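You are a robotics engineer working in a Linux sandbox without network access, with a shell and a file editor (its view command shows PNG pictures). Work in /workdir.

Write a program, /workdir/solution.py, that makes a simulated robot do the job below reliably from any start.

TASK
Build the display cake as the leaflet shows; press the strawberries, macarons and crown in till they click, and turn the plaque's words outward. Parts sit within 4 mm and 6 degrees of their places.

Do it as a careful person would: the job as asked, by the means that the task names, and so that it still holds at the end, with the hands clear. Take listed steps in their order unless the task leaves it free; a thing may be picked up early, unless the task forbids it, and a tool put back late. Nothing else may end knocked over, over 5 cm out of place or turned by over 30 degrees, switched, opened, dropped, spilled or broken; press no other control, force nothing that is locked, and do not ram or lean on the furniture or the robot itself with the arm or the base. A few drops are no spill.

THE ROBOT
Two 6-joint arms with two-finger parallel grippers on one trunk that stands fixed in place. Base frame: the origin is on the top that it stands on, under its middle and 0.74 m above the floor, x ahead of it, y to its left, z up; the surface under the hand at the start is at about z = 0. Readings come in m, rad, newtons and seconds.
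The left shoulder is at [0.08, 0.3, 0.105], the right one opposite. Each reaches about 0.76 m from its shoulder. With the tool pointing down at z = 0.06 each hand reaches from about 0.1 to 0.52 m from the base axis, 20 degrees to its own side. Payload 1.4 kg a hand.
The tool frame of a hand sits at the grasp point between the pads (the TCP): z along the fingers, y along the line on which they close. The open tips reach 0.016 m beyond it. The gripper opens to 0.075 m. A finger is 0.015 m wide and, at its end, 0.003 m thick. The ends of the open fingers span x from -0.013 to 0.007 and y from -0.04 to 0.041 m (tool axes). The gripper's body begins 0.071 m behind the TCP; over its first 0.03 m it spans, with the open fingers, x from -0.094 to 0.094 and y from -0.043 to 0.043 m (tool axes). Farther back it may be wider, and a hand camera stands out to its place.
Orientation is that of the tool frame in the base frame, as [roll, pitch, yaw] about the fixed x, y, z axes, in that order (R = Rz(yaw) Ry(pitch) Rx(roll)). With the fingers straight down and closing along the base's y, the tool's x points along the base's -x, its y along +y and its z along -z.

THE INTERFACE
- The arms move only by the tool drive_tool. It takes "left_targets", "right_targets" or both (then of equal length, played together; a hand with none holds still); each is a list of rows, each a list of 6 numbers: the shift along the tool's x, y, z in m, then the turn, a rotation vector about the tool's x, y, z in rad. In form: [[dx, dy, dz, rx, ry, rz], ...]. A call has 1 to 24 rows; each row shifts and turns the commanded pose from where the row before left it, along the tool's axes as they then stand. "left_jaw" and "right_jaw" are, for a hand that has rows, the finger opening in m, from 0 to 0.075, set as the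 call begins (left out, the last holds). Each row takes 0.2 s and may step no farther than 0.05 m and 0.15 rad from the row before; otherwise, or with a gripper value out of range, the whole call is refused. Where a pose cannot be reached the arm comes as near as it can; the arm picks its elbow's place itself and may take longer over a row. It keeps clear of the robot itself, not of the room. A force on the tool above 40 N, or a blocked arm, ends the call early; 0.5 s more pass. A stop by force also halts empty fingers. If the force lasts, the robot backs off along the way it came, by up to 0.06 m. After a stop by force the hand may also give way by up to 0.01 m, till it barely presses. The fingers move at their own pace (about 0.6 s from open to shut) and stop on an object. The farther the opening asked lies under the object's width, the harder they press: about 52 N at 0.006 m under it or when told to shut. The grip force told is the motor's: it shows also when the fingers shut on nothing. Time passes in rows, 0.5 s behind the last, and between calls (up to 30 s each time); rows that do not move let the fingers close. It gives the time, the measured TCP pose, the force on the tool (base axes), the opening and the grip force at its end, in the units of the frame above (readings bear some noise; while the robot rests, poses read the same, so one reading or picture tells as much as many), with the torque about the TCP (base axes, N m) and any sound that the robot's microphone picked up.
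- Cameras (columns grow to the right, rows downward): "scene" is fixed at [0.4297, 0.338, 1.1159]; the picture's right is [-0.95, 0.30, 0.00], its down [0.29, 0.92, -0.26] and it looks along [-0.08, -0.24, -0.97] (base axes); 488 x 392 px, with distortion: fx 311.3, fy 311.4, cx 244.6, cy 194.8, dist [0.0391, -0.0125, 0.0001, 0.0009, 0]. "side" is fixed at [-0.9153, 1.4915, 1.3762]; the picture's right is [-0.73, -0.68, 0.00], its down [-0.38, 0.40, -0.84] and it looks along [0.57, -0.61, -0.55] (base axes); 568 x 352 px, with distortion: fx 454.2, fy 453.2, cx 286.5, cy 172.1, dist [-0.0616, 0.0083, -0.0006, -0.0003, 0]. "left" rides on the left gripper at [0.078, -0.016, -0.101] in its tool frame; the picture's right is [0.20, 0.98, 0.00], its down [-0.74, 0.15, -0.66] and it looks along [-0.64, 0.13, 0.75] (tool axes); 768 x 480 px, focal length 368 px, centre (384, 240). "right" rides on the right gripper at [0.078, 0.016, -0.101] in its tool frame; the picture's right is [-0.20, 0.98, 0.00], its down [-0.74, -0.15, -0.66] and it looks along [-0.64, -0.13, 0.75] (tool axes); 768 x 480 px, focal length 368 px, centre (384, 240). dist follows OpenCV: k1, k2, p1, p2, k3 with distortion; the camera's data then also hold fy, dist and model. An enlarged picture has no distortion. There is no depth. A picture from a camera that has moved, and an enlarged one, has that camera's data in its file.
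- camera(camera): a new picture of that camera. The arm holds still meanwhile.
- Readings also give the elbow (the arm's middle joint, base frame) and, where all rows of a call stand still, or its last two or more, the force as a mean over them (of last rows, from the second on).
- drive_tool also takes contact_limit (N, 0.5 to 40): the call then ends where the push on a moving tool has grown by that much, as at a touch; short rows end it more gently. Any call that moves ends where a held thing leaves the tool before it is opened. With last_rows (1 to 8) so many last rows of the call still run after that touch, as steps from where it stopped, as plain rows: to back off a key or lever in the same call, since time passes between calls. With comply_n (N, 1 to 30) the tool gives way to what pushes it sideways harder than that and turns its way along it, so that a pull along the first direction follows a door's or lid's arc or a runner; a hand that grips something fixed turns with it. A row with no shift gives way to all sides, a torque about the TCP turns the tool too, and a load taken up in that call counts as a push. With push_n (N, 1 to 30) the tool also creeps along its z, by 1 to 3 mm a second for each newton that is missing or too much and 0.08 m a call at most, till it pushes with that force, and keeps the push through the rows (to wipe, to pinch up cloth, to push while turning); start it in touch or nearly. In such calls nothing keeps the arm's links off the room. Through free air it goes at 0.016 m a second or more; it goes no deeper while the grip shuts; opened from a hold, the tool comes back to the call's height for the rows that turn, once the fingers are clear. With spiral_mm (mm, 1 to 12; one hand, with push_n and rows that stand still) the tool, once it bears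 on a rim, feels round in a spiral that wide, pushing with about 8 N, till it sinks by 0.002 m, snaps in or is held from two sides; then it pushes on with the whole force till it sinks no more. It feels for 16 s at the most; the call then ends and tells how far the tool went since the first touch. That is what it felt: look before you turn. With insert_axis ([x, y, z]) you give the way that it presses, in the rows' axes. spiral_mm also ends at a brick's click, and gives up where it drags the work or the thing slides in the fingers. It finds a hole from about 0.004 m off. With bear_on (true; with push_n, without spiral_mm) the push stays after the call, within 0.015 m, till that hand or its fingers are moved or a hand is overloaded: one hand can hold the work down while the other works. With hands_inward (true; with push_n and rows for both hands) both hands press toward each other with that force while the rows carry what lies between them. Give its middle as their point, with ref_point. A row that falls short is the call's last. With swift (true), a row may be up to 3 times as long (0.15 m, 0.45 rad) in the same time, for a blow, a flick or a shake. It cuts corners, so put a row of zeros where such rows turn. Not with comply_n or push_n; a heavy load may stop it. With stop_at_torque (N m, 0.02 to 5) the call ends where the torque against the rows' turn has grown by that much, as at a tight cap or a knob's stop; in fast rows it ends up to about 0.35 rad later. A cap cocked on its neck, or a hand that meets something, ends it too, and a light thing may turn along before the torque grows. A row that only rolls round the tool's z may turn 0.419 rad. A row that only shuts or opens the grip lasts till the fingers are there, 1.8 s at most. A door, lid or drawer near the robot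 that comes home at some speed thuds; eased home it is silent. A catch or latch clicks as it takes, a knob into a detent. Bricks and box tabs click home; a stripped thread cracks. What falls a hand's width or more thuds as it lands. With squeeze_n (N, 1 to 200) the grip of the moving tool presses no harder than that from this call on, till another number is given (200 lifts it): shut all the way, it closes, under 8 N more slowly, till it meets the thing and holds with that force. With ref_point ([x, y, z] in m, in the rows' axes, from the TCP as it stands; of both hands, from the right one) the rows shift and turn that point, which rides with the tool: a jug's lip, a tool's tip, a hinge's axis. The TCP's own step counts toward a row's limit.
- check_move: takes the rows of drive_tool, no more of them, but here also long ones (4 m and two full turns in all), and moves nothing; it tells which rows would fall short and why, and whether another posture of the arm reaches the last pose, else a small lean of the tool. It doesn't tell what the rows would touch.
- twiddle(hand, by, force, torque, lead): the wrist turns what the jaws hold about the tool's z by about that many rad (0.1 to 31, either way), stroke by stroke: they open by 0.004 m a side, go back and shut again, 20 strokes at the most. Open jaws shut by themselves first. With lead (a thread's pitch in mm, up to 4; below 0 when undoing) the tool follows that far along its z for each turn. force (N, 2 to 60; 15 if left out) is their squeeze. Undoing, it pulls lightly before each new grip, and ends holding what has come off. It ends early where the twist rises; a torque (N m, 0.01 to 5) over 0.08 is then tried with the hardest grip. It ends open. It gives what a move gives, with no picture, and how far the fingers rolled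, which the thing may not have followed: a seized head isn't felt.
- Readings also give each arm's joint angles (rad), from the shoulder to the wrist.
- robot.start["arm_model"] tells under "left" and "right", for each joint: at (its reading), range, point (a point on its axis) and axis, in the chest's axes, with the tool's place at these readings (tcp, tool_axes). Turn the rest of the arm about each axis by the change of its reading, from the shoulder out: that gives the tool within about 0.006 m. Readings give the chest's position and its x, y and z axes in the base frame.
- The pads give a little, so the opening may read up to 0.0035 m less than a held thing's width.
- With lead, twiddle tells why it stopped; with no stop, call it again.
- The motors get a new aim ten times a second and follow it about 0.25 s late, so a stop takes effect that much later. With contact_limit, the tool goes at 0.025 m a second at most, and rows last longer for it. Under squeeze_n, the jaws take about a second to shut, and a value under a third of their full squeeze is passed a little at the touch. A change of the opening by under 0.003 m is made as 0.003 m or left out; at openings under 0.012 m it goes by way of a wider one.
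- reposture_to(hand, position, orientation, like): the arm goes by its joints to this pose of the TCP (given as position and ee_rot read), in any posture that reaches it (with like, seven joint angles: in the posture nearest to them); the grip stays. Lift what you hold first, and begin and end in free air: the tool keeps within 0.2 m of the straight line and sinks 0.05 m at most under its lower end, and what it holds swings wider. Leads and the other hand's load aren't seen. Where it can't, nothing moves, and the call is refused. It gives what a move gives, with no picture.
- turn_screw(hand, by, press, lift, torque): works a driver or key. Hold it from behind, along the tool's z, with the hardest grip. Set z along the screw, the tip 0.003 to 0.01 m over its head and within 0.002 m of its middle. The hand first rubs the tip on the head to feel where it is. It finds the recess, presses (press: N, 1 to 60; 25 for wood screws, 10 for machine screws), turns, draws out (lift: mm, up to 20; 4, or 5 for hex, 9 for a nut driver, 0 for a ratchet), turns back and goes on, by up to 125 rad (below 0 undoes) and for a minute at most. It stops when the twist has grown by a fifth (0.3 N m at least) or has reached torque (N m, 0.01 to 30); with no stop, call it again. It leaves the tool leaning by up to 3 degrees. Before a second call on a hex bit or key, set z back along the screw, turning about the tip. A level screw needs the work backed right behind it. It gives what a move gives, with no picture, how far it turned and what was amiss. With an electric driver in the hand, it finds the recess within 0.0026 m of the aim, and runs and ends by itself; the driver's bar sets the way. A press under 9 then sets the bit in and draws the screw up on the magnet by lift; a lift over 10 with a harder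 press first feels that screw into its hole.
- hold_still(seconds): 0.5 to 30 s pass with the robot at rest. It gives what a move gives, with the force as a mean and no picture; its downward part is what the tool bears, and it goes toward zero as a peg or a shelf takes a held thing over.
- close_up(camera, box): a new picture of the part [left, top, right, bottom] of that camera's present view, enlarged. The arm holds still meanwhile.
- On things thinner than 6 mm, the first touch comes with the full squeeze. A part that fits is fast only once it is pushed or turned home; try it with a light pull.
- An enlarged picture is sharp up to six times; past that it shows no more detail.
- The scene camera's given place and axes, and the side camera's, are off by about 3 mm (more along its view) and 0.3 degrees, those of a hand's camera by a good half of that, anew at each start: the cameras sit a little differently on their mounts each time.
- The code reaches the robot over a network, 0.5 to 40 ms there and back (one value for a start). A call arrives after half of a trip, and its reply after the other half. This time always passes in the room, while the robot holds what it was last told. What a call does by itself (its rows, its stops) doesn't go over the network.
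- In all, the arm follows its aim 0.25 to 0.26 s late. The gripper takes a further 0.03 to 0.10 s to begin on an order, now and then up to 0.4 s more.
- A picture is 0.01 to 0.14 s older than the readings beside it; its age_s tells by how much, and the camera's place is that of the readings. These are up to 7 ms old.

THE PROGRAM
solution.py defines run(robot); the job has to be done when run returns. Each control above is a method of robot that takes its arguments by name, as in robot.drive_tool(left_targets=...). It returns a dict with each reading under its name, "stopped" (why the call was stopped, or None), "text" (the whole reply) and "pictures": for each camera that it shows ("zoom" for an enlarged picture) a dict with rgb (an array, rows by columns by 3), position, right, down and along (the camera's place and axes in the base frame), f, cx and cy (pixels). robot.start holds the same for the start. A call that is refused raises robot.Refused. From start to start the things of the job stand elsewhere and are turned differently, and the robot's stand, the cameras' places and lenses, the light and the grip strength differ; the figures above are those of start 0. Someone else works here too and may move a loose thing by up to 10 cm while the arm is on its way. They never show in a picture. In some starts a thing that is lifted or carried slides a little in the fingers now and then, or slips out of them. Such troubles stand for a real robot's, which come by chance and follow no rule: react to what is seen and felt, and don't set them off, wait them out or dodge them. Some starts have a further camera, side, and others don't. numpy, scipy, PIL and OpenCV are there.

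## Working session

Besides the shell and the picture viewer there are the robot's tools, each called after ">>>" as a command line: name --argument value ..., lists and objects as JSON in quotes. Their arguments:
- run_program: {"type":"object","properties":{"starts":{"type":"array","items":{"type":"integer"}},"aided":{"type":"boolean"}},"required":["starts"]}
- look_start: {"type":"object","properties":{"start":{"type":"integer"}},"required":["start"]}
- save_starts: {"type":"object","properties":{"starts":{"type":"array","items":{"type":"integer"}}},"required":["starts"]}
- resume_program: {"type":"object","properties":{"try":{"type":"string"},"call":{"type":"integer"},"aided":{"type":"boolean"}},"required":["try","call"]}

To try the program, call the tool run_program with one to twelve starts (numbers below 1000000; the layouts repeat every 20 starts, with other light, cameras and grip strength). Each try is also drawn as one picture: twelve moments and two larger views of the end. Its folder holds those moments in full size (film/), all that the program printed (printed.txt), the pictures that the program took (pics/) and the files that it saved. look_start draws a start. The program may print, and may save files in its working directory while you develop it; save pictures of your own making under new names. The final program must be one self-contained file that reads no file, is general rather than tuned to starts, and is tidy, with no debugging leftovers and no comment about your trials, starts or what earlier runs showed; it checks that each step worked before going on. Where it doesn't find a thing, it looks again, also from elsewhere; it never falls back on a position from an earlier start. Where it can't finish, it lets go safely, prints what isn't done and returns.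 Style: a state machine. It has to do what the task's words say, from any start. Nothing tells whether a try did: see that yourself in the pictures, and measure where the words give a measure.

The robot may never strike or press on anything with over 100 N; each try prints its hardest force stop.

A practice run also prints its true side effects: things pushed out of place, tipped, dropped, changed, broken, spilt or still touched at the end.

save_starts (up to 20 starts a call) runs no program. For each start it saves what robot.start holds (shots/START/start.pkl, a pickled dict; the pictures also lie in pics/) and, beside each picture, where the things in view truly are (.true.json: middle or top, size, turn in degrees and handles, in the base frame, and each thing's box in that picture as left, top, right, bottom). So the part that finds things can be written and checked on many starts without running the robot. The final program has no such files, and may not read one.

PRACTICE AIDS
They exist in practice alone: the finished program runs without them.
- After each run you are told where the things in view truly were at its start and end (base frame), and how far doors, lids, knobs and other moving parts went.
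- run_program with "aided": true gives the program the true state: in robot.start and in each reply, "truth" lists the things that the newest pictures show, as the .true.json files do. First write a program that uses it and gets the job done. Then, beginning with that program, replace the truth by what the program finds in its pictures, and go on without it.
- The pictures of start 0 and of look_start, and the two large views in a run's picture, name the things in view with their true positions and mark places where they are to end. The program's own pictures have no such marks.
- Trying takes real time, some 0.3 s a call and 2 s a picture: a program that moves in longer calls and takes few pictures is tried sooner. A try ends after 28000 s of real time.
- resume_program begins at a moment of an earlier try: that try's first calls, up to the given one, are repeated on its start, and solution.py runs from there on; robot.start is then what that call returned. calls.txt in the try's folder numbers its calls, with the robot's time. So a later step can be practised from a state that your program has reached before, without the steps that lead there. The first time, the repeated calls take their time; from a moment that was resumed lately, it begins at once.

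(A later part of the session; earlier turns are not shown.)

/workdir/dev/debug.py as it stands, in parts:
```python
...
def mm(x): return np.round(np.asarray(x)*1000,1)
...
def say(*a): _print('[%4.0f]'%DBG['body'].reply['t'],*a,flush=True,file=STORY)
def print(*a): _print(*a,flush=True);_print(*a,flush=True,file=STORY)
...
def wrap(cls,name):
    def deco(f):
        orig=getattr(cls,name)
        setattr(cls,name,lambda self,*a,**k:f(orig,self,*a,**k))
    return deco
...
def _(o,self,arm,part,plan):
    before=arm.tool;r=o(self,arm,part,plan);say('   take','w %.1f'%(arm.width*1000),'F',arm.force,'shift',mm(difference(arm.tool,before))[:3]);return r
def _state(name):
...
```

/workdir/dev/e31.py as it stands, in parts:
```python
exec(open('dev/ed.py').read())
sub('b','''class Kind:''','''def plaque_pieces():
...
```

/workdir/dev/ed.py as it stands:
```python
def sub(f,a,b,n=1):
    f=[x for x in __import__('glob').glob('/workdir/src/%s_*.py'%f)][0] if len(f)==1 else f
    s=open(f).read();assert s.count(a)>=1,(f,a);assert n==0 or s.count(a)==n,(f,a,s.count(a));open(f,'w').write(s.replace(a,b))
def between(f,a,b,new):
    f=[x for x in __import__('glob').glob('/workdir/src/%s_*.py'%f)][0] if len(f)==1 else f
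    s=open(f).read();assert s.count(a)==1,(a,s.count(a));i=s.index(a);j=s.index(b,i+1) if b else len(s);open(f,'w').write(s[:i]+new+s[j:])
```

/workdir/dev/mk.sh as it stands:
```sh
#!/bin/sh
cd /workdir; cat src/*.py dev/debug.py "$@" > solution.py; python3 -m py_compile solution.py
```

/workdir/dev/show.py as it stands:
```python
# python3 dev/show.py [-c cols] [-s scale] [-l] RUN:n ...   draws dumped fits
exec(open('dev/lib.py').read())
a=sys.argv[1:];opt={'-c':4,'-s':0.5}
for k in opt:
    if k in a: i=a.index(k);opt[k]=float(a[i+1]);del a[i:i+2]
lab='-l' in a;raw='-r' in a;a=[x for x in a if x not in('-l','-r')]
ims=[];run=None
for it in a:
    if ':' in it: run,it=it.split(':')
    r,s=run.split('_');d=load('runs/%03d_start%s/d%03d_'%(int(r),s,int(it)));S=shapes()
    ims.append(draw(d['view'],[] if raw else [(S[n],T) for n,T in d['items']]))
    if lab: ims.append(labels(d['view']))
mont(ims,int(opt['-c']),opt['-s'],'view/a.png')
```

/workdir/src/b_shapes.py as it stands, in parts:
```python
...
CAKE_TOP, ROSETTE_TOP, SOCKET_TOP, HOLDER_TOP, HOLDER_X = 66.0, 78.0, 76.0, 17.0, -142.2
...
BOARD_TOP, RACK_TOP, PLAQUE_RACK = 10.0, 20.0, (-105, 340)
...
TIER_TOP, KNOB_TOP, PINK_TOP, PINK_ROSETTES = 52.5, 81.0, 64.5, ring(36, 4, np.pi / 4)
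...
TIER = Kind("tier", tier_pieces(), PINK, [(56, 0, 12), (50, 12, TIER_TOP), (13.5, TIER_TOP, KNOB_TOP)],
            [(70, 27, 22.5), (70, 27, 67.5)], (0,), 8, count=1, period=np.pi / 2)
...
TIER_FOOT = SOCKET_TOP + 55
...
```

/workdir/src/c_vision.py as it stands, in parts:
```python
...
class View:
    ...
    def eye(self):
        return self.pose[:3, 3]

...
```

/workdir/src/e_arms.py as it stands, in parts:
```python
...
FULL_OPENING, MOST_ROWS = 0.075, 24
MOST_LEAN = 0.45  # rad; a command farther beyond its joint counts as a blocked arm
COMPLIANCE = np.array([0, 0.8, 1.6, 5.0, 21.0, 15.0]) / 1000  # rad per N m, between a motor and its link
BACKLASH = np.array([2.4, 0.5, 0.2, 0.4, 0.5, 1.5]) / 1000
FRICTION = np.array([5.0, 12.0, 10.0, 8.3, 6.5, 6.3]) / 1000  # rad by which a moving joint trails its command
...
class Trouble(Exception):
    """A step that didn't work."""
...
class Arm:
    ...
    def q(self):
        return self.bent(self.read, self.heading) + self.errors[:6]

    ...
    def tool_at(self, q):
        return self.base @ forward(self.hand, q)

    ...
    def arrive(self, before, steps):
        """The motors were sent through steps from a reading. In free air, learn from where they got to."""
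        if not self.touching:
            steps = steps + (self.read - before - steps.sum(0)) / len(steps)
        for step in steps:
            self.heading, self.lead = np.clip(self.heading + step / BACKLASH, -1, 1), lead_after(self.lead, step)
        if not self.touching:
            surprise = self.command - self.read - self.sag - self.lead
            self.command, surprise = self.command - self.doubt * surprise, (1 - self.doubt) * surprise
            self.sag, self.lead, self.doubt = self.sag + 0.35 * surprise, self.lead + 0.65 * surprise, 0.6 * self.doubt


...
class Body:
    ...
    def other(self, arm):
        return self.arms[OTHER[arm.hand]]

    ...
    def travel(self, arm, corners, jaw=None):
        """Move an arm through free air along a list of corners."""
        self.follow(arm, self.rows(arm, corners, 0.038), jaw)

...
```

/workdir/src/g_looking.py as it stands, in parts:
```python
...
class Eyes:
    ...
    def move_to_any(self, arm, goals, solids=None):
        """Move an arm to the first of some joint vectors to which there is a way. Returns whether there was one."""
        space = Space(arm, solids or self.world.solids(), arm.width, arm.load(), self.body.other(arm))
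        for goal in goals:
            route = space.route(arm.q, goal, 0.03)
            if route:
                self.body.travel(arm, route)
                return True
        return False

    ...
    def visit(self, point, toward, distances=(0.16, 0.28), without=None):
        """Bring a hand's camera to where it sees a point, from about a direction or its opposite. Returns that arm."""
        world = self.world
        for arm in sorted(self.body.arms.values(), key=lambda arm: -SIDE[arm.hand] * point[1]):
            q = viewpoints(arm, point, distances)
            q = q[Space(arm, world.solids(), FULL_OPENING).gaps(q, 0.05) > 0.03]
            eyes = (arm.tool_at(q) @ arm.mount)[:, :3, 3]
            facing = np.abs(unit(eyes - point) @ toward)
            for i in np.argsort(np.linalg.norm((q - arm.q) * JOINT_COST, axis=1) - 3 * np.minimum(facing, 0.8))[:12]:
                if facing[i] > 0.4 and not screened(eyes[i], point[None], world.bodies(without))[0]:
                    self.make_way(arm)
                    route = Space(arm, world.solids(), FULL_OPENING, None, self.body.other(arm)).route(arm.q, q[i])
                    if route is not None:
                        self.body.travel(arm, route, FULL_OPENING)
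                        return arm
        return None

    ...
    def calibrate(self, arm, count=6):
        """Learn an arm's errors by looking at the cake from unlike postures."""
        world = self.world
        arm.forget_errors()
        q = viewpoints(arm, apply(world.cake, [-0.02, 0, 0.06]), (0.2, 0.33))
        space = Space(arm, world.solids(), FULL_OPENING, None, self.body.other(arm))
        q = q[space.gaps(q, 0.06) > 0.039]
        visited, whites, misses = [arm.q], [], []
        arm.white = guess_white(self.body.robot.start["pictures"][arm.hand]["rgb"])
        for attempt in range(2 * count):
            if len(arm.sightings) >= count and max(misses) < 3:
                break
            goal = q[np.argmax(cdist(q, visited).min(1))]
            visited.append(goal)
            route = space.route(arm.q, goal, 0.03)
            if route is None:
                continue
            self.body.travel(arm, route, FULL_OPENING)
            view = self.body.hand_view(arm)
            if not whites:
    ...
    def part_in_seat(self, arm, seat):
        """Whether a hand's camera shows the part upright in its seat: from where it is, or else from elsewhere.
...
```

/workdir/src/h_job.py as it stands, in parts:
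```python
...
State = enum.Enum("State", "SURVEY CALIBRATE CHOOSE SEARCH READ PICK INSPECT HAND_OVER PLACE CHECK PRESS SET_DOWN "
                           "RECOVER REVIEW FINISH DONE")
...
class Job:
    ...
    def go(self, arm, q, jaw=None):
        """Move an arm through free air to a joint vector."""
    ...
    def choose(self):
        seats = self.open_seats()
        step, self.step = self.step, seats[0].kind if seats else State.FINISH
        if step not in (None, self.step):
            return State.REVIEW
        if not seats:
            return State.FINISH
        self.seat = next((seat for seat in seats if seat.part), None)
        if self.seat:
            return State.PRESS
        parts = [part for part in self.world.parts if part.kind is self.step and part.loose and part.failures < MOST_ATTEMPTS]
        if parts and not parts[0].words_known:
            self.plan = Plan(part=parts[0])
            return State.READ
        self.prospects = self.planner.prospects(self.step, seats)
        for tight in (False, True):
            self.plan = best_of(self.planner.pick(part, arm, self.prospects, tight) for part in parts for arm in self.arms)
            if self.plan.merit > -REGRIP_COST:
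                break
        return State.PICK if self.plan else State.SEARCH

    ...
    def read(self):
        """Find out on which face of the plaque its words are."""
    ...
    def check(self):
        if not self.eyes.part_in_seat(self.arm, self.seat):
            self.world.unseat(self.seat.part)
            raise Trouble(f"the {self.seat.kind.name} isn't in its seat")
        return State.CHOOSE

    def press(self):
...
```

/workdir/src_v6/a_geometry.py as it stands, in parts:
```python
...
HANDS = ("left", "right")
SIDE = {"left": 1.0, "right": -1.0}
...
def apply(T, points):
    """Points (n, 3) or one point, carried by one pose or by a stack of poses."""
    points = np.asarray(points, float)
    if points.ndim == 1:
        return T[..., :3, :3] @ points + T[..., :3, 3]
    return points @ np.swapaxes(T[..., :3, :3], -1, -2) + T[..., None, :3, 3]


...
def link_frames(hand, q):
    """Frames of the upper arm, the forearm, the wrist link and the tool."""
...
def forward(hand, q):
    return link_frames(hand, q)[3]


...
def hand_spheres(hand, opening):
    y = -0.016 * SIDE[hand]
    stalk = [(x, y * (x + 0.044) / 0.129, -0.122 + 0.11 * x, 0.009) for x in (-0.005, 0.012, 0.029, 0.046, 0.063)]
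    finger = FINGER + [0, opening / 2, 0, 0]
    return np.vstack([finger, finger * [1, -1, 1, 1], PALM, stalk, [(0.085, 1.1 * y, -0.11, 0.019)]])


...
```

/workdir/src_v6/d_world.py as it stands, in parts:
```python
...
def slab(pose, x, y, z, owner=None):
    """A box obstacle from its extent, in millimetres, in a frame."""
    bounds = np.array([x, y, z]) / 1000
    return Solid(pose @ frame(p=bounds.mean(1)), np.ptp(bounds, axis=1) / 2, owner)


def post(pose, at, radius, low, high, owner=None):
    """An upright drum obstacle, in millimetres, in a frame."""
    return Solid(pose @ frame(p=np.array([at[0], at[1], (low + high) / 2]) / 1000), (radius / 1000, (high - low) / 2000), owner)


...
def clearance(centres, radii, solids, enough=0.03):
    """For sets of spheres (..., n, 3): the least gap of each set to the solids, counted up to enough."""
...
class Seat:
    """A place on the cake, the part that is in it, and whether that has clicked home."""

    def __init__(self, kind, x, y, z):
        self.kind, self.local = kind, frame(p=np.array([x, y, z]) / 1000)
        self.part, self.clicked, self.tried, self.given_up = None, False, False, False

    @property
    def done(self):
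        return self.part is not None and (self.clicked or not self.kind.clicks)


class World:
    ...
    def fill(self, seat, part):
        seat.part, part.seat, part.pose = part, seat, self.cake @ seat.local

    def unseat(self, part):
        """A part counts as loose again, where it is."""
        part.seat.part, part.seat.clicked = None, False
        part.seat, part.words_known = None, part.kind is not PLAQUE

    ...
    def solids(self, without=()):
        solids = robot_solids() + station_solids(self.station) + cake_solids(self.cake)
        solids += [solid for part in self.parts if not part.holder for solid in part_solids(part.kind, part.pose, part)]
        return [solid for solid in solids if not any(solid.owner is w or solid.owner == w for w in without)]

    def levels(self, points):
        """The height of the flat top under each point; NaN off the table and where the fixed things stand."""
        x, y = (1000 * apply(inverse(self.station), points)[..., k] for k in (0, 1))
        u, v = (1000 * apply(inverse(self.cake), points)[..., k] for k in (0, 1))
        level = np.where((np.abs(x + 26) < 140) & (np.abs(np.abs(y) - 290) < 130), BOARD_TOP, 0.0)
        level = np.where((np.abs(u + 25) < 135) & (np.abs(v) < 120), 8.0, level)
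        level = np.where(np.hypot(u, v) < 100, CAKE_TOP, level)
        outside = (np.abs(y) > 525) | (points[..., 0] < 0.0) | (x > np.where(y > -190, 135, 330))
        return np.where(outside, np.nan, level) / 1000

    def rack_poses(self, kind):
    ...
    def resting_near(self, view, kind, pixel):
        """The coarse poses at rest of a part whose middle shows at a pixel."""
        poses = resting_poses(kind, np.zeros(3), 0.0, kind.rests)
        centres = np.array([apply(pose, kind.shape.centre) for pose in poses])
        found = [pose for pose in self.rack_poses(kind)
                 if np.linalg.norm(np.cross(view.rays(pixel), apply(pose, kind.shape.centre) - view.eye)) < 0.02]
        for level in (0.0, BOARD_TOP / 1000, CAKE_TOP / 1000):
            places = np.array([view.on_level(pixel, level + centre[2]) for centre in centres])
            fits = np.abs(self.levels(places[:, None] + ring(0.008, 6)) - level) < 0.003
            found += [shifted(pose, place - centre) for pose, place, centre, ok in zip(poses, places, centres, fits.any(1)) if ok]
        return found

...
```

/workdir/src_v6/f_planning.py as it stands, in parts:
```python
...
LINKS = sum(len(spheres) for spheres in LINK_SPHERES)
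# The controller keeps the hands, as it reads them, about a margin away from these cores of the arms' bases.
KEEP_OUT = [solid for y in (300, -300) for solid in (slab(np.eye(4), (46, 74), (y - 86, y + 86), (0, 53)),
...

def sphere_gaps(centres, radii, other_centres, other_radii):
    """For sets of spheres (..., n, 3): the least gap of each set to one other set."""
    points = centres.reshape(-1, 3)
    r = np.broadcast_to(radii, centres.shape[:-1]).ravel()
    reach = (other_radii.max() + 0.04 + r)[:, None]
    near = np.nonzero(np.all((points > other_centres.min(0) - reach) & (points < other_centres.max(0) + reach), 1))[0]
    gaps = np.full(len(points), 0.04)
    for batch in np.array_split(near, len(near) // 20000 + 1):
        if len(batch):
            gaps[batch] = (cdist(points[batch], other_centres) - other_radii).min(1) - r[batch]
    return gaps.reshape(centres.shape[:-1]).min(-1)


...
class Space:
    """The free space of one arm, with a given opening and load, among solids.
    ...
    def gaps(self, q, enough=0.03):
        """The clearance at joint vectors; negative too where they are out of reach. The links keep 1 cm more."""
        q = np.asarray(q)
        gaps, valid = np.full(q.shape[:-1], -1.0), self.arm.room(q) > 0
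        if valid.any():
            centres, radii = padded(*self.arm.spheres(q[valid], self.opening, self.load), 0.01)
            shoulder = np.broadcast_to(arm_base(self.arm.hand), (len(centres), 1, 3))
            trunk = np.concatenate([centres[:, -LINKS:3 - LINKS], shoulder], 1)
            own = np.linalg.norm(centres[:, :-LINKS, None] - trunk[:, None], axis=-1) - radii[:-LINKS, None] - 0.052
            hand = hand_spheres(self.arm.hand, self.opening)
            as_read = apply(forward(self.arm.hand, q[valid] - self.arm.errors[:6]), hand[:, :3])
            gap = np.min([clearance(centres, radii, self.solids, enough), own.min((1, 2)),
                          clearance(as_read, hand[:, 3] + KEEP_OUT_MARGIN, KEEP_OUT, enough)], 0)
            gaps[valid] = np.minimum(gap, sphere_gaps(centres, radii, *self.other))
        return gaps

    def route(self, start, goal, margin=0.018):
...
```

```bash
cd /workdir && cp -r src src_v7 && cat > dev/e32.py <<'E'
exec(open('dev/ed.py').read())
between('f',"# The controller keeps the hands","\n\ndef sphere_gaps",'''# The controller keeps a hand, as commanded, a margin away from these cores of the bases and the shoulders.
KEEP_OUT = {hand: [slab(np.eye(4), (45, 75), (y - 84, y + 84), (0, 48)) for y in (300, -300)]
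            + [post(np.eye(4), (60, -300 * SIDE[hand]), 45, 84, 126)] for hand in HANDS}
SHOULDER_CORE, KEEP_OUT_MARGIN = 0.025, 0.028
''')
sub('f','''            hand = hand_spheres(self.arm.hand, self.opening)
            as_read = apply(forward(self.arm.hand, q[valid] - self.arm.errors[:6]), hand[:, :3])
            gap = np.min([clearance(centres, radii, self.solids, enough), own.min((1, 2)),
                          clearance(as_read, hand[:, 3] + KEEP_OUT_MARGIN, KEEP_OUT, enough)], 0)
            gaps[valid] = np.minimum(gap, sphere_gaps(centres, radii, *self.other))
        return gaps
''','''            gaps[valid] = np.min([clearance(centres, radii, self.solids, enough), own.min((1, 2)),
                                  sphere_gaps(centres, radii, *self.other), self.allowance(q[valid], enough)], 0)
        return gaps

    def allowance(self, q, enough):
        """How far the hand is from where the controller won't let it go."""
        arm = self.arm
        frames, hand = link_frames(arm.hand, q + arm.read + arm.sag - arm.q), hand_spheres(arm.hand, self.opening)
        centres, radii = apply(frames[3], hand[:, :3]), hand[:, 3] + KEEP_OUT_MARGIN
        shoulder = np.linalg.norm(centres - frames[0][:, None, :3, 3], axis=-1) - radii - SHOULDER_CORE
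        return np.minimum(clearance(centres, radii, KEEP_OUT[arm.hand], enough), shoulder.min(1))
''')
sub('e','''            self.sag, self.lead, self.doubt = self.sag + 0.35 * surprise, self.lead + 0.65 * surprise, 0.6 * self.doubt
''','''            self.sag, self.doubt = np.clip(self.sag + 0.35 * surprise, -MOST_SAG, MOST_SAG), 0.6 * self.doubt
            self.lead = np.clip(self.lead + 0.65 * surprise, -2.5 * FRICTION, 2.5 * FRICTION)
''')
sub('e','''MOST_LEAN = 0.45  # rad; a command farther beyond its joint counts as a blocked arm
''','''MOST_LEAN = 0.45  # rad; a command farther beyond its joint counts as a blocked arm
MOST_SAG = 0.05  # rad
''')
sub('g','''        for goal in goals:
            route = space.route(arm.q, goal, 0.03)
            if route:''','''        for margin, goal in itertools.product((0.03, 0.012), goals):
            route = space.route(arm.q, goal, margin)
            if route:''')
sub('g','''                    route = Space(arm, world.solids(), FULL_OPENING, None, self.body.other(arm)).route(arm.q, q[i])
                    if route is not None:
                        self.body.travel(arm, route, FULL_OPENING)
                        return arm
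''','''                    space = Space(arm, world.solids(), FULL_OPENING, None, self.body.other(arm))
                    route = space.gaps(q[i]) > 0.02 and space.route(arm.q, q[i])
                    if route:
                        with contextlib.suppress(Barred):
                            self.body.travel(arm, route, FULL_OPENING)
                            return arm
''')
sub('d','''    """A place on the cake, the part that is in it, and whether that has clicked home."""
''','''    """A place on the cake, the part that is in it, and whether that has clicked home.

    looks: how many more tries are due to see the part in it; none once it has been seen.
    """
''')
sub('d','''        self.part, self.clicked, self.tried, self.given_up = None, False, False, False
''','''        self.part, self.clicked, self.looks, self.tried, self.given_up = None, False, 0, False, False
''')
sub('d',"(self.clicked or not self.kind.clicks)","(self.clicked or not (self.kind.clicks or self.looks))")
sub('d','''        seat.part, part.seat, part.pose = part, seat, self.cake @ seat.local
''','''        seat.part, seat.looks, part.seat, part.pose = part, 3, seat, self.cake @ seat.local
''')
sub('d','''        level = np.where(np.hypot(u, v) < 100, CAKE_TOP, level)
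''','''        level = np.where(np.hypot(u, v) < 100, CAKE_TOP, level)
        if any(part.kind is TIER and part.seat for part in self.parts):
            level = np.where(np.hypot(u, v) < 50, TIER_FOOT + TIER_TOP, level)
''')
sub('d',"for level in (0.0, BOARD_TOP / 1000, CAKE_TOP / 1000):","for level in np.array([0, BOARD_TOP, CAKE_TOP, TIER_FOOT + TIER_TOP]) / 1000:")
sub('h','''        self.seat = next((seat for seat in seats if seat.part), None)
        if self.seat:
            return State.PRESS
''','''        self.seat, self.arm = next((seat for seat in seats if seat.part), None), None
        if self.seat:
            return State.CHECK if self.seat.looks else State.PRESS
''')
sub('h','''        if not self.eyes.part_in_seat(self.arm, self.seat):
            self.world.unseat(self.seat.part)
            raise Trouble(f"the {self.seat.kind.name} isn't in its seat")
        return State.CHOOSE
''','''        seat = self.seat
        seat.looks = max(seat.looks - 1, 0)
        if not self.eyes.part_in_seat(self.arm, seat):
            self.world.unseat(seat.part)
            raise Trouble(f"the {seat.kind.name} isn't in its seat")
        seat.looks = 0
        return State.CHOOSE
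''')
E
python3 dev/e32.py && sed -n 1,14p src/f_planning.py && cat >> dev/debug.py <<'E'
@wrap(Body,'follow')
def _(o,self,arm,path,jaw=None,leeway=0.025):
    t=arm.touching
    try: o(self,arm,path,jaw,leeway)
    finally:
        m=(arm.tool-arm.tool_at(arm.aim))[:3,3]
        if not t and np.linalg.norm(m)>0.6*leeway: say('   MISS',arm.hand,mm(m),'of',leeway*1000,'sag',mm(arm.sag),'lead',mm(arm.lead))
E
dev/mk.sh && (python3 dev/t28.py 4 9 & python3 dev/t28.py 11 7; wait); cat dev/sum.py
```

```text
# ---------------------------------------------------------------- planning

JOINT_COST = np.array([0.45, 0.45, 0.4, 0.28, 0.2, 0.14])
LINKS = sum(len(spheres) for spheres in LINK_SPHERES)
# The controller keeps a hand, as commanded, a margin away from these cores of the bases and the shoulders.
KEEP_OUT = {hand: [slab(np.eye(4), (45, 75), (y - 84, y + 84), (0, 48)) for y in (300, -300)]
            + [post(np.eye(4), (60, -300 * SIDE[hand]), 45, 84, 126)] for hand in HANDS}
SHOULDER_CORE, KEEP_OUT_MARGIN = 0.025, 0.028


def sphere_gaps(centres, radii, other_centres, other_radii):
    """For sets of spheres (..., n, 3): the least gap of each set to one other set."""
11 29s st97 L-120(-9) H10(-7) P(-2) | st108 L150(-11) H20(-7) P(-2) | st101 L80(-13) P(-10) | st103 L-110(-16) H20(-8) P(-2) | ma3 L20(-2) P(-1) | ma37 L30(-2) P(-1) | ma33 L60(-7) P(-5) | ma90 L-120(-7) H10(-4) P(-2) | pi1 R20(-0) P(-1) | pi2 R30(-0) P(-1) | pi1 R30(-0) P(-1) | pi1 R30(-1) P(-2) | ti0 R30(-2) P(-3) | cr3 L40(-2) P(-3)p-6 | ca0 R40(-1) P(-2) | ca0 R40(-3) P(-4) | ca0 R40(-3) P(-4) | ca0 R40(-4) P(-4) | pl0 L10(-2) P(-2)
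4 34s st107 L150(-11) H20(-7) P(-2) | st107 L150(-13) H30(-9) P(-3) | st109 L-150(-13) H30(-7) P(-3) | st108 L110(-41) SETDOWN(-28) | st90 L60(-9) P(-4) | ma11 L10(-1) P(-1) | ma3 L10(-1) P(-1) | ma5 L20(-2) P(-1) | ma36 L10(-5) P(-2) | pi0 R30(-1) P(-2) | pi0 R30(-1) P(-3) | pi1 R40(-2) P(-3) | pi1 R40(-2) P(-3) | ti0 L30(-2) P(-2) | cr3 L30(-2) P(-2)p-6 | ca0 R40(-2) P(-3) | ca0 L40(-2) P(-2) | ca0 R50(-4) P(-5) | ca0 L50(-6) P(-4) | pl0 L20(-5) P(-2)
7 28s st108 L-120(-9) H10(-7) P(-2) | st95 L-120(-9) H20(-7) P(-2) | st96 L70(-10) P(-6) | st97 L130(-17) H20(-12) P(-2) | ma7 L20(-1) P(-2) | ma36 L20(-2) P(-1) | ma32 L30(-3) P(-2) | ma35 L30(-3) P(-2) | pi1 R20(-0) P(-1) | pi1 R30(-0) P(-1) | pi1 R30(-0) P(-1) | pi86 R-70(-12) H30(-2) P(-1) | ti0 R40(-2) P(-3) | cr80 L-70(-12) P(-12)p-6 | ca0 R40(-1) P(-2) | ca0 R40(-3) P(-4) | ca0 R40(-3) P(-4) | ca0 R40(-5) P(-6) | pl0 L20(-2) P(-2)
9 27s st107 L-140(-7) H10(-5) P(-2) | st101 L-130(-8) H20(-6) P(-2) | st108 L-130(-13) H20(-6) P(-2) | st110 L-120(-15) H20(-7) P(-2) | ma5 L20(-1) P(-1) | ma3 L20(-2) P(-1) | ma37 L50(-3) P(-3) | NO macaron 1/1 | pi84 L-80(-5) H20(-1) P(-1) | pi87 R90(-8) H20(-2) P(-1) | NO pillar 2/2 | NO tier 1/1 | NO crown 1/1 | ca0 R30(-1) P(-2) | ca0 R40(-1) P(-2) | ca0 R40(-1) P(-2) | ca0 R40(-1) P(-2) | pl0 L10(-2) P(-2)
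# compact story of runs: sum.py 15 [start..]
import sys,glob,re
run=int(sys.argv[1])
for d in sorted(glob.glob('runs/%03d_start*'%run),key=lambda d:int(d.split('start')[1])):
    if sys.argv[2:] and d.split('start')[1] not in sys.argv[2:]: continue
    out=[];print('==',d)
    for l in open(d+('/printed.txt' if run<17 else '/story.txt')):
        l=l.rstrip();m=re.match(r'\[ *(\d+)\] (.*)',l)
        if not m: out.append('\n  !! '+l[:150]+'\n  ');continue
        t,r=m.groups();w=r.split()
        if w[0]=='PICK': out.append('| %s %s%s %s%s(%s)'%(t,w[2][:2],w[4],w[1][0].upper(),w[w.index('angle')+1],w[w.index('merit')+1][:-2]))
        elif w[0]=='HAND_OVER': out.append('H'+w[w.index('angle')+1])
        elif w[0]=='PLACE': out.append('P%s(%s)'%(w[3],w[w.index('merit')+1][:-2]))
        elif w[0]=='lower': out.append('in' if w[1]=='True' else 'MISS')
        elif w[0]=='>>': out.append('snap' if 'snap' in r and len(r)<30 else '<%s>'%re.sub(r'hand out of reach.*?\(','',r[3:])[:70])
        elif w[0]=='survey' or (w[0]=='resurvey' and '{}' not in r): out.append(r[:r.index('cake')])
        elif w[0] in('PRESS','SET_DOWN','SEARCH','DONE'): out.append(w[0]+'@'+t)
        elif re.match(r'd\d+_',w[0]):
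            m=re.search(r'TRUE err \[(.*?)\] tilt (\d+)/(\d+)',r);bad='NONE' in r or 'False' in r
            if m:
                e=max(abs(float(x)) for x in m.group(1).split());a,b=int(m.group(2)),int(m.group(3));dt=abs(a-b)
                if 'pillar' in r: dt=min(dt,abs(180-a-b))
                if (e>5 or dt>6) and e<40: out.append('%s(e%.0f t%d/%d%s)'%(w[0][1:9],e,a,b,' NONE'*bad));continue
            if bad: out.append(w[0][1:9]+':'+('NONE' if 'NONE' in r else 'False'))
            elif 'seat' in w[0] and (float(w[2])<0.6 or int(w[4])<41): out.append('%s(sh%s n%s)'%(w[0][1:],w[2],w[4]))
    print(' '.join(out))
```

```bash
cd /workdir && sed -i "s/say('   MISS',arm.hand/say('   LAG',arm.hand/; s/'shift',mm(difference(arm.tool,before))\[:3\])/'shift',mm(difference(arm.tool,before))[:3],'sag',mm(arm.sag),'lead',mm(arm.lead))/" dev/debug.py && python3 - <<'E'
s=open('dev/sum.py').read()
s=s.replace("        elif w[0]=='>>'","        elif w[0]=='LAG': out.append('LAG'+re.sub(r' +',' ',r[r.index('['):r.index(' sag')]))\n        elif w[0]=='>>'")
open('dev/sum.py','w').write(s)
E
dev/mk.sh; ls runs | tr '\n' ' '; df -h /workdir | tail -1
```

```text
002_start8 003_start8 004_start8 005_start0 005_start1 005_start2 005_start3 005_start4 005_start5 005_start6 005_start7 005_start8 005_start9 006_start10 006_start11 006_start12 006_start13 006_start14 006_start15 006_start16 006_start17 006_start18 006_start19 007_start0 007_start4 007_start8 008_start8 009_start12 009_start18 010_start0 011_start0 012_start0 013_start0 013_start11 013_start15 013_start6 014_start0 015_start0 015_start1 015_start11 015_start9 016_start4 017_start1 017_start4 017_start8 017_start9 018_start1 018_start4 018_start9 019_start23 019_start24 019_start28 019_start29 020_start4 /dev/vda        252G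  3.6G   78G   5% /
```

>>> run_program --starts '[23,24,31,25]' --aided true

```text
start 23: the program ran to its end; ended at 1060 s after 1137 calls; force stops 0; side effects: none; picture: runs/021_start23/film.png
truly, at the start (base frame, m): display cake middle [0.368, -0.019, 0.039], turned -83.0 degrees; cake pillar middle [0.53, -0.272, 0.046], turned 62.0 degrees; cake pillar middle [0.484, -0.413, 0.046], turned 9.0 degrees; cake pillar middle [0.485, -0.357, 0.046], turned 79.0 degrees; cake pillar middle [0.399, -0.382, 0.046], turned 124.0 degrees; upper tier middle [0.357, -0.267, 0.051], turned -83.0 degrees; model candle middle [0.429, -0.362, 0.039], turned -83.0 degrees; model candle middle [0.395, -0.413, 0.039], turned -83.0 degrees; model candle middle [0.335, -0.373, 0.039], turned -83.0 degrees; greeting plaque middle [0.248, 0.312, 0.03], turned -83.0 degrees; model strawberry middle [0.25, 0.237, 0.024], turned -52.0 degrees; model macaron middle [0.405, 0.429, 0.013], turned -30.0 degrees; model strawberry middle [0.308, 0.358, 0.024], turned 38.0 degrees; model macaron middle [0.424, 0.315, 0.027], turned -83.0 degrees; model strawberry middle [0.153, 0.148, 0.013], turned 163.0 degrees; model macaron middle [0.431, 0.251, 0.027], turned -83.0 degrees
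truly, at the end (base frame, m): display cake middle [0.368, -0.019, 0.039], turned -83.0 degrees; cake pillar middle [0.417, 0.013, 0.104], turned 123.0 degrees; cake pillar middle [0.372, -0.044, 0.104], turned 38.0 degrees; cake pillar middle [0.366, 0.007, 0.104], turned 147.0 degrees; cake pillar middle [0.423, -0.038, 0.104], turned -142.0 degrees; upper tier middle [0.394, -0.014, 0.172], turned -83.0 degrees; model candle middle [0.366, 0.008, 0.213], turned 39.0 degrees; model candle middle [0.372, -0.042, 0.213], turned 50.0 degrees; model candle middle [0.422, -0.036, 0.213], turned -40.0 degrees; model candle middle [0.417, 0.014, 0.213], turned -41.0 degrees; greeting plaque middle [0.253, -0.033, 0.028], turned -83.0 degrees; model strawberry middle [0.442, 0.045, 0.091], turned 172.0 degrees; model macaron middle [0.47, -0.007, 0.084], turned -173.0 degrees; model strawberry middle [0.454, -0.063, 0.091], turned 110.0 degrees; model macaron middle [0.318, -0.025, 0.084], turned -163.0 degrees; model strawberry middle [0.346, -0.076, 0.091], turned 150.0 degrees
hand_over: the right camera doesn't find the crown in the other hand
hand_over: the right camera doesn't find the crown in the other hand
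The cake is built.

start 24: the program ran to its end; ended at 985 s after 1002 calls; force stops 0; side effects: none; picture: runs/021_start24/film.png
truly, at the start (base frame, m): display cake middle [0.326, 0.118, 0.039], turned -85.0 degrees; cake pillar middle [0.427, -0.278, 0.046], turned 85.0 degrees; cake pillar middle [0.375, -0.258, 0.046], turned 57.0 degrees; cake pillar middle [0.484, -0.16, 0.046], turned 1.0 degrees; cake pillar middle [0.37, -0.323, 0.036], turned 17.0 degrees; upper tier middle [0.347, -0.115, 0.051], turned 122.0 degrees; model candle middle [0.378, -0.227, 0.039], turned -85.0 degrees; model candle middle [0.343, -0.278, 0.039], turned -85.0 degrees; model candle middle [0.283, -0.236, 0.039], turned -85.0 degrees; model candle middle [0.248, -0.286, 0.039], turned -85.0 degrees; greeting plaque middle [0.215, 0.449, 0.03], turned -85.0 degrees; model strawberry middle [0.188, 0.469, 0.023], turned -18.0 degrees; model macaron middle [0.413, 0.516, 0.025], turned -108.0 degrees; model strawberry middle [0.27, 0.465, 0.023], turned 16.0 degrees; model macaron middle [0.348, 0.438, 0.025], turned -178.0 degrees; model strawberry middle [0.25, 0.569, 0.014], turned 111.0 degrees
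truly, at the end (base frame, m): display cake middle [0.326, 0.118, 0.039], turned -85.0 degrees; cake pillar middle [0.329, 0.093, 0.104], turned 73.0 degrees; cake pillar middle [0.38, 0.097, 0.104], turned 41.0 degrees; cake pillar middle [0.375, 0.148, 0.104], turned -5.0 degrees; cake pillar middle [0.324, 0.144, 0.104], turned 40.0 degrees; upper tier middle [0.352, 0.12, 0.172], turned -176.0 degrees; model candle middle [0.375, 0.147, 0.213], turned -82.0 degrees; model candle middle [0.379, 0.097, 0.213], turned 32.0 degrees; model candle middle [0.325, 0.144, 0.213], turned -59.0 degrees; model candle middle [0.328, 0.094, 0.213], turned 20.0 degrees; greeting plaque middle [0.21, 0.107, 0.028], turned -85.0 degrees; model strawberry middle [0.293, 0.169, 0.091], turned -167.0 degrees; model macaron middle [0.429, 0.127, 0.084], turned 163.0 degrees; model strawberry middle [0.411, 0.071, 0.091], turned 163.0 degrees; model macaron middle [0.275, 0.113, 0.084], turned 57.0 degrees; model strawberry middle [0.303, 0.061, 0.091], turned 84.0 degrees
pick: the left arm may not go there
pick: the left arm may not go there
hand_over: the left arm was stopped: stopped in row 5 (left hand): the held thing left the tool; the commanded pose is now the measured one
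Not done: strawberry

start 31: the program ran to its end; ended at 1008 s after 1088 calls; force stops 0; side effects: none; picture: runs/021_start31/film.png
truly, at the start (base frame, m): display cake middle [0.339, 0.004, 0.039], turned -84.0 degrees; cake pillar middle [0.467, -0.419, 0.036], turned -167.0 degrees; cake pillar middle [0.432, -0.172, 0.046], turned 57.0 degrees; cake pillar middle [0.324, -0.374, 0.046], turned -128.0 degrees; cake pillar middle [0.449, -0.22, 0.046], turned 120.0 degrees; upper tier middle [0.328, -0.238, 0.051], turned -84.0 degrees; model candle middle [0.399, -0.334, 0.039], turned -84.0 degrees; model candle middle [0.364, -0.385, 0.039], turned -84.0 degrees; model candle middle [0.304, -0.345, 0.039], turned -84.0 degrees; greeting plaque middle [0.225, 0.339, 0.03], turned -84.0 degrees; model strawberry middle [0.267, 0.447, 0.013], turned 46.0 degrees; model macaron middle [0.456, 0.154, 0.018], turned 91.0 degrees; model strawberry middle [0.198, 0.405, 0.023], turned 152.0 degrees; model macaron middle [0.353, 0.26, 0.025], turned -130.0 degrees; model strawberry middle [0.137, 0.27, 0.014], turned 124.0 degrees; model macaron middle [0.351, 0.337, 0.023], turned -114.0 degrees
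truly, at the end (base frame, m): display cake middle [0.339, 0.004, 0.039], turned -84.0 degrees; cake pillar middle [0.336, 0.029, 0.104], turned 134.0 degrees; cake pillar middle [0.342, -0.021, 0.104], turned -48.0 degrees; cake pillar middle [0.393, -0.016, 0.104], turned -147.0 degrees; upper tier middle [0.364, 0.007, 0.172], turned -84.0 degrees; model candle middle [0.392, -0.015, 0.213], turned -32.0 degrees; model candle middle [0.336, 0.03, 0.213], turned -45.0 degrees; model candle middle [0.387, 0.035, 0.213], turned -37.0 degrees; model candle middle [0.342, -0.021, 0.213], turned -41.0 degrees; greeting plaque middle [0.223, -0.009, 0.028], turned -83.0 degrees; model strawberry middle [0.304, 0.055, 0.091], turned 131.0 degrees; model macaron middle [0.373, -0.07, 0.084], turned 88.0 degrees; model strawberry middle [0.316, -0.054, 0.091], turned 137.0 degrees; model macaron middle [0.288, -0.002, 0.084], turned -79.0 degrees; model strawberry middle [0.425, -0.041, 0.091], turned 157.0 degrees; model macaron middle [0.356, 0.083, 0.084], turned 140.0 degrees
The cake is built.

start 25: the program ran to its end; ended at 905 s after 1016 calls; force stops 0; side effects: none; picture: runs/021_start25/film.png
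truly, at the start (base frame, m): display cake middle [0.348, 0.034, 0.039], turned -95.0 degrees; cake pillar middle [0.385, -0.386, 0.046], turned -115.0 degrees; cake pillar middle [0.25, -0.416, 0.036], turned -68.0 degrees; cake pillar middle [0.433, -0.103, 0.014], turned -176.0 degrees; cake pillar middle [0.371, -0.423, 0.036], turned 167.0 degrees; upper tier middle [0.292, -0.205, 0.051], turned 97.0 degrees; model candle middle [0.348, -0.334, 0.039], turned -94.0 degrees; model candle middle [0.305, -0.378, 0.039], turned -94.0 degrees; model candle middle [0.253, -0.328, 0.039], turned -94.0 degrees; model candle middle [0.21, -0.372, 0.039], turned -94.0 degrees; greeting plaque middle [0.294, 0.359, 0.03], turned -94.0 degrees; model strawberry middle [0.204, 0.265, 0.014], turned -143.0 degrees; model macaron middle [0.473, 0.446, 0.013], turned -157.0 degrees; model strawberry middle [0.347, 0.297, 0.024], turned -7.0 degrees; model macaron middle [0.468, 0.33, 0.027], turned -94.0 degrees; model strawberry middle [0.322, 0.473, 0.013], turned 102.0 degrees
truly, at the end (base frame, m): display cake middle [0.348, 0.034, 0.039], turned -95.0 degrees; cake pillar middle [0.346, 0.009, 0.104], turned -112.0 degrees; cake pillar middle [0.351, 0.06, 0.104], turned 68.0 degrees; cake pillar middle [0.401, 0.056, 0.104], turned -59.0 degrees; cake pillar middle [0.398, 0.005, 0.104], turned -127.0 degrees; upper tier middle [0.375, 0.033, 0.172], turned 86.0 degrees; model candle middle [0.402, 0.057, 0.213], turned -45.0 degrees; model candle middle [0.398, 0.006, 0.213], turned -48.0 degrees; model candle middle [0.351, 0.061, 0.213], turned -89.0 degrees; model candle middle [0.348, 0.01, 0.213], turned 19.0 degrees; greeting plaque middle [0.232,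 0.044, 0.028], turned -95.0 degrees; model strawberry middle [0.324, 0.091, 0.091], turned -117.0 degrees; model macaron middle [0.451, 0.026, 0.084], turned 55.0 degrees; model strawberry middle [0.315, -0.018, 0.091], turned 127.0 degrees; model macaron middle [0.368, -0.045, 0.084], turned -55.0 degrees; model strawberry middle [0.433, 0.082, 0.091], turned 158.0 degrees
The cake is built.
```

```bash
cd /workdir; python3 dev/sum.py 21 | cut -c1-1500 | awk '!s[$0]++'; grep -n -B12 -A8 "held thing left" runs/021_start24/story.txt | cut -c1-220 | head -60; grep -h "take" runs/021_*/story.txt | sed 's/.*sag//' | tr -d '[]a-z' | python3 -c "
import sys,numpy as np
a=np.array([l.split() for l in sys.stdin],float);print(np.abs(a).max(0),a.std(0).round(1))"
```

```text
== runs/021_start23
survey {}  | 116 st95 L70(-8) P0(-14) in PRESS@162 snap | 181 st107 L-130(-7) H10 P2(-1) in snap | 232 st110 L-120(-8) 021_held(e1 t114/107) H20 P1(-1) in snap | 300 st107 L150(-11) H20 P3(-1) in snap | 369 ma4 L20(-1) P5(-0) in snap | 406 ma2 L20(-1) P6(-1) in snap | 439 ma39 L30(-2) P4(-1) in snap | 479 ma90 L-120(-7) H10 LAG[-0.5 -0.1 -5.6] of 8.0 P7(-2) in snap | 543 pi2 R20(-0) P10(-0) 073_held:NONE in | 575 pi2 R30(-0) P11(-0) in | 607 pi0 R30(-0) P9(-0) in | 635 pi2 R30(-0) LAG[-1.3 -0.2 -5.2] of 8.0 P8(-0) in | 666 ti0 R40(-2) P12(-2) in | 698 cr82 L-90(-20) H40 111_offe:NONE 
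  !! hand_over: the right camera doesn't find the crown in the other hand
   H40 116_offe:NONE 
   H40 P13(-2) in snap | 824 ca0 R40(-1) P16(-1) MISS MISS MISS MISS in | 889 ca0 R40(-3) P15(-3) in | 922 ca0 R40(-3) P14(-4) 157_held:NONE in | 952 ca0 R40(-3) P17(-4) in | 993 pl0 L20(-4) P18(-1) in DONE@1060 
  !! The cake is built.
  
== runs/021_start24
survey {}  | 136 st107 L150(-12) H20 P2(-1) in snap | 201 st109 L140(-15) 013_held(e7 t107/106) H30 P3(-1) in snap | 266 st91 L-130(-14) 020_look(e1 t96/106) 021_held(e1 t97/106) H30 LAG[ 1.2 -0. -4.9] of 8.0 P1(-2) in snap | 342 st106 L110(-33) 
  !! pick: the left arm may not go there
   | 352 st106 L110(-42) 
   | 352 st106 L100(-48) H40 <>> stopped in row 5 (left hand): the held thing left the tool; the com> 
  !! hand_over: the left arm was stopped: stopped in row 5 (left hand): the held thing left the tool; the commanded pose is now the measured one
   SEARCH@376 SEARCH@376 SEARCH@376 SEARCH@376 SEARCH@376 SEARCH@376 SEARCH@376 | 376 ma4 L10(-1) P5(-1) in snap | 419 ma2 L20(-1) P7(-1) in snap | 452 ma35 L10(-3) P4(-0) in snap | 486 ma36 L10(-6) P6(-0) in snap | 525 pi1 R20(-0) 083_held:NONE P10(-1) 085_held:NONE 087_held:NONE in | 566 pi2 R30(-1) P11(-1) in | 598 pi1 R30(-1) P9(-2) in | 630 pi1 R40(-2) P8(-2) in | 665 ti0 L30(-2) P12(-1) in | 708 cr1 L40(-2) LAG[-1.2 -0.1 -4.8] of 8.0 P13(-2) in snap | 748 ca0 R40(-1) P16(-1) 136_seat(sh0.58 n151) MISS 138_seat(sh0.56 n147) in | 790 ca0 L40(-2) P15(-1) in | 833 ca0 R50(-4) P17(-4) in | 872 ca0 L50(-5) P14(-4) in | 930 pl0 L-0(-8) P18(-4) in DONE@985 
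  !! Not done: strawberry
== runs/021_start25
survey {}  | 130 st107 L70(-8) P0(-6) in snap | 172 st90 L60(-10) 010_look(e2 t91/98) P1(-6) in snap | 209 st95 L80(-12) H20 P2(-1) in snap | 270 st95 L150(-14) H30 P3(-1) in snap | 337 ma3 L20(-1) P5(-1) in snap | 373 ma3 L20(-1) P6(-0) in snap | 401 ma40 L40(-3) P4(-1) in snap | 440 ma35 L20(-3) P7(-1) in snap | 482 pi2 R20(-0) P9(-1) 069_held:NONE in | 521 pi3 R20(-0) 072_held:NONE P10(-0) 074_held:NONE 076_held:NONE in | 554 pi2 R30(-0) P11(-0) in | 586 pi87 R70(-6) H30 P8(-0) in | 645 ti0 R40(-2) P12(-2) LAG[-0.5 2.2 -4.9] of 8.0 in | 682 cr47 L40(-2) LAG[-7.8 3.4 12.5] of 25.0 P13(-2) in snap | 730 ca0 R40(-1) P16(-1) in | 763 ca0 R40(-3) P15(-4) in | 794 ca0 R40(-3) P17(-5) in | 823 ca0 R50(-5) P14(-3) in | 866 pl0 L10(-5) P18(-1) in DONE@905 
== runs/021_start31
survey {}  | 134 st92 L-120(-9) H10 P2(-1) in snap | 195 st92 L80(-11) P0(-9) 016_seat(sh0.57 n74) in PRESS@242 snap | 259 st108 L150(-11) H20 P1(-1) in snap | 316 st108 L-130(-17) H20 P3(-1) in snap | 384 ma37 L30(-4) P5(-0) in snap | 428 ma37 L10(-5) 046_look(e5 t1/0) P6(-1) in snap | 462 ma36 L60(-6) 053_look(e4 t42/161) H20 P7(-0) in snap | 530 ma90 L-120(-8) H20 P4(-2) in snap | 597 pi3 R20(-0) 074_look(e6 t1/0) P10(-0) in | 631 pi2 R20(-0) P11(-0) in | 663 pi1 R20(-0) P9(-0) in | 694 pi0 R30(-0) 095_look(e6 t0/0) 096_held(e5 t1/1) P8(-0) in | 727 ti0 R30(-1) P12(-1) in | 760 cr48 L40(-2) P13(-2) in snap | 806 ca0 R30(-1) 126_held(e5 t1/0) P16(-1) in | 839 ca0 R40(-3) P14(-2) in | 872 ca0 R40(-3) 140_held(e5 t1/0) P15(-3) in | 904 ca0 R40(-3) P17(-3) in | 943 pl0 L10(-5) P18(-1) in DONE@1008 
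60-pick: the left arm may not go there
61-[ 352] REVIEW
62-[ 352] resurvey  {} cake [350.1 120.4] tilts ca0 ca0 ca0 ca0 pl0 st106 ma35 ma36 ma2 ma4 cr1 pi2 pi1 pi1 pi1
63-[ 352] PICK left strawberry tilt 106 at [118. 369.  15.] merit -42.7 angle 110 w 30 tool tilt 25 cpu 0.6
64-pick: the left arm may not go there
65-[ 352] REVIEW
66-[ 352] resurvey  {} cake [350.1 120.3] tilts ca0 ca0 ca0 ca0 pl0 st106 ma35 ma36 ma2 ma4 cr1 pi2 pi1 pi1 pi1
67-[ 352] PICK left strawberry tilt 106 at [118. 369.  15.] merit -48.1 angle 100 w 30 tool tilt 16 cpu 0.6
68-[ 360] d034_look_strawberry q0.78 sh0.95 moved [-0.2 -0.3 -1.5] turned 0 TRUE err [-173.9  200.3  -77.7] tilt 106/0
69-[ 365]    take w 31.6 F [0.6 3.8 8.3] shift [-0.2  0.9 -2.1] sag [ -5.1  -1.8  14.8 -14.7  -3.7   1.8] lead [ -3.9  14.8  20.4 -20.8  -5.7   8.6]
70-[ 367] d035_held_strawberry w31.5 q0.67 sh0.94 moved [-0.6  0.2 -2. ] angle 119->119 side -32.2 TRUE err [-172.6  199.1  -36.5] tilt 105/0
71-[ 367] HAND_OVER right  merit -18.8 angle 40 w 30 tool tilt 70 cpu 0.2
72:[ 369]    >> stopped in row 5 (left hand): the held thing left the tool; the commanded pose is now the measured one
73:hand_over: the left arm was stopped: stopped in row 5 (left hand): the held thing left the tool; the commanded pose is now the measured one
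74-[ 371] REVIEW
75-[ 376] resurvey  {} cake [350.1 120.3] tilts ca0 ca0 ca0 ca0 pl0 ma35 ma36 ma2 ma4 cr1 pi2 pi1 pi1 pi1 st107
76-[ 376] SEARCH
77-[ 376] resurvey {'behind': True} {} cake [350.1 120.3] tilts ca0 ca0 ca0 ca0 pl0 ma35 ma36 ma2 ma4 cr1 pi2 pi1 pi1 pi1 st107
78-[ 376] SEARCH
79-[ 376] resurvey ('side',) {} cake [350.1 120.3] tilts ca0 ca0 ca0 ca0 pl0 ma35 ma36 ma2 ma4 cr1 pi2 pi1 pi1 pi1 st107
80-[ 376] SEARCH
81-[ 376] SEARCH
[22.2 15.4 18.8 19.3 11.4 13.5  7.6 15.7 20.4 20.8 10.7  8.8] [5.6 5.6 7.9 6.5 3.5 4.2 3.9 7.1 8.  5.9 5.8 4.6]
```

```bash
cd /workdir && sed -n 56,60p runs/021_start24/story.txt | cut -c1-200; grep -B3 "short by" runs/021_start24/log.txt | cut -c1-330; cat dev/pos.py; ls runs/021_start24 | grep -v pkl; grep -n "cr82" -A22 runs/021_start23/story.txt | grep -v resurvey | tail -32 | cut -c1-200 | grep -i -A22 "PICK left crown"
```

```text
[ 333]    lower True [ -0.2   0.3   0.7  16.5 -13.2   0.4]
[ 337]    >> heard: snap
[ 339]    bear 1N 0.7, 7N -1.3, 10N -3.0, 16N -4.7, 19N -8.7*, 2N -0.1
[ 342] PICK left strawberry tilt 106 at [118. 369.  15.] merit -33.7 angle 110 w 30 tool tilt 25 cpu 0.6
pick: the left arm may not go there
drive_tool {'right_targets': 16}
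t: 352.4 | left_position: [0.1156, 0.6172, 0.2928] | left_force: [1.1, -0.6, -1.6] | left_moment: [0.04, -0.07, -0.01] | left_grip_width: 0.0467 | left_finger_force: 0.0 | right_position: [0.1123, -0.6351, 0.3216] | right_force: [0.8, -1.2, 3.5] | right_moment: [0.05, 0.02, 0.08] | right_grip_width: 0.0429 | right_finger_force: 
check_move {'left_targets': 23}
left hand would fall short: row 23 (row 23: the arm would meet the robot's body; short by 0.003 m and 0.017 rad; no clear posture reaches the last pose from here; it does with the tool turned by [0.122, 0.192, -0.14] rad about the base axes)
check_move {'left_targets': 23}
left hand would fall short: row 23 (row 23: the arm would meet the robot's body; short by 0.003 m and 0.017 rad; no clear posture reaches the last pose from here; it does with the tool turned by [0.122, 0.192, -0.14] rad about the base axes)
# pos.py 17_9 right t0 t1 : read positions (mm) and forces per call
import sys,re
r,s=sys.argv[1].split('_');h=sys.argv[2];t0,t1=map(float,sys.argv[3:5]);out=[]
for l in open('runs/%03d_start%s/log.txt'%(int(r),s)):
    if l.startswith('drive_tool'): c=re.sub(r"[{}',:]|_targets|drive_tool|eft|ight",'',l).split();c=c[0]+c[1]+('j%.0f'%(1000*float(c[3])) if len(c)>2 else '')
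    if l.startswith('t: ') and t0<float(l.split()[1])<t1:
        g=lambda k:eval(re.search(h+'_'+k+r': (\[.*?\]|[\d.]+)',l).group(1))
        out.append('%s %s (%.1f %.1f %.1f) F%.0f w%.0f'%(l.split()[1],c,*[1000*x for x in g('position')],g('force')[2],1000*g('grip_width')))
for i in range(0,len(out),3): print(' | '.join(out[i:i+3]))
calls.txt
film
film.png
log.txt
pics
printed.txt
solution.py
story.txt
201-[ 698] PICK left crown tilt 82 at [153. 267.  16.] merit -20.8 angle -90 w 31 tool tilt 14 cpu 1.0
202-[ 709] d109_look_crown q0.74 sh0.68 moved [ 1.1  4.7 -1.1] turned 4 
203-[ 713]    take w 28.1 F [ 0.  -0.5  1.2] shift [-0.1 -0.  -0.1] sag [ -9.6   7.3 -14.8   1.8   2.6  -9. ] lead [ 4.2 10.6 10.4 -8.8 -8.   1.2]
204-[ 715] d110_held_crown w28.1 q0.38 sh0.67 moved [-1.9  0.   0.2] angle -100->-99 side 1.5 
205-[ 715] HAND_OVER right  merit -17.8 angle 40 w 31 tool tilt 31 cpu 0.6
206-[ 728] d111_offered_crown w28.1 NONE q-0.03 sh0.70 moved [-0.3 -1.8 -2. ] angle 40->42 side -0.7 
207-hand_over: the right camera doesn't find the crown in the other hand
209-[ 734] d115_held_crown w28.1 q0.42 sh0.70 moved [ 0.5 -0.1 -0.5] angle -99->-99 side 1.9 
210-[ 734] HAND_OVER right  merit -18.0 angle 40 w 31 tool tilt 105 cpu 0.6
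211-[ 755] d116_offered_crown w27.9 NONE q-0.46 sh0.55 moved [-1.6  1.7  0.3] angle 40->41 side -0.1 
212-hand_over: the right camera doesn't find the crown in the other hand
214-[ 763] d120_held_crown w27.9 q0.34 sh0.67 moved [ 0.5 -0.3  0.4] angle -99->-98 side 2.4 
215-[ 763] HAND_OVER right  merit -17.0 angle 40 w 31 tool tilt 67 cpu 0.7
216-[ 781] d121_offered_crown w27.9 q0.11 sh0.75 moved [-1.2  1.9  1.7] angle 40->42 side -1.1 
217-[ 786]    take w 28.6 F [-0.5  0.1  1.6] shift [0.2 0.9 1. ] sag [ 11.  -14.    2.    4.5  -7.8  -1.2] lead [ 1.1  7.4 10.6 -5.8  7.5  4.6]
218-[ 788] d122_held_crown w28.6 q0.66 sh0.65 moved [-1.2 -0.7  0.9] angle 39->34 side 0.4 
219-[ 788] PLACE right seat 13 merit -2.9 angle 34 w 31 tool tilt 34 cpu 0.5
220-[ 800] d123_seat sh 0.82 n 118 [ 0.6  1.  -0.   0.7 -0.5  6. ]
221-[ 800] d124_held_crown w28.6 q0.64 sh0.71 moved [ 0.6 -0.3 -1.8] angle 34->36 side 0.8 
222-[ 802] d125_seat sh 0.71 n 130 [ 0.2  0.5  0.4  0.8 -0.7  0. ]
```

```bash
cd /workdir && python3 dev/show.py -c 3 -s 0.6 21_24:33 34 35 36 21_23:111 116
```

```text
(no output)
```

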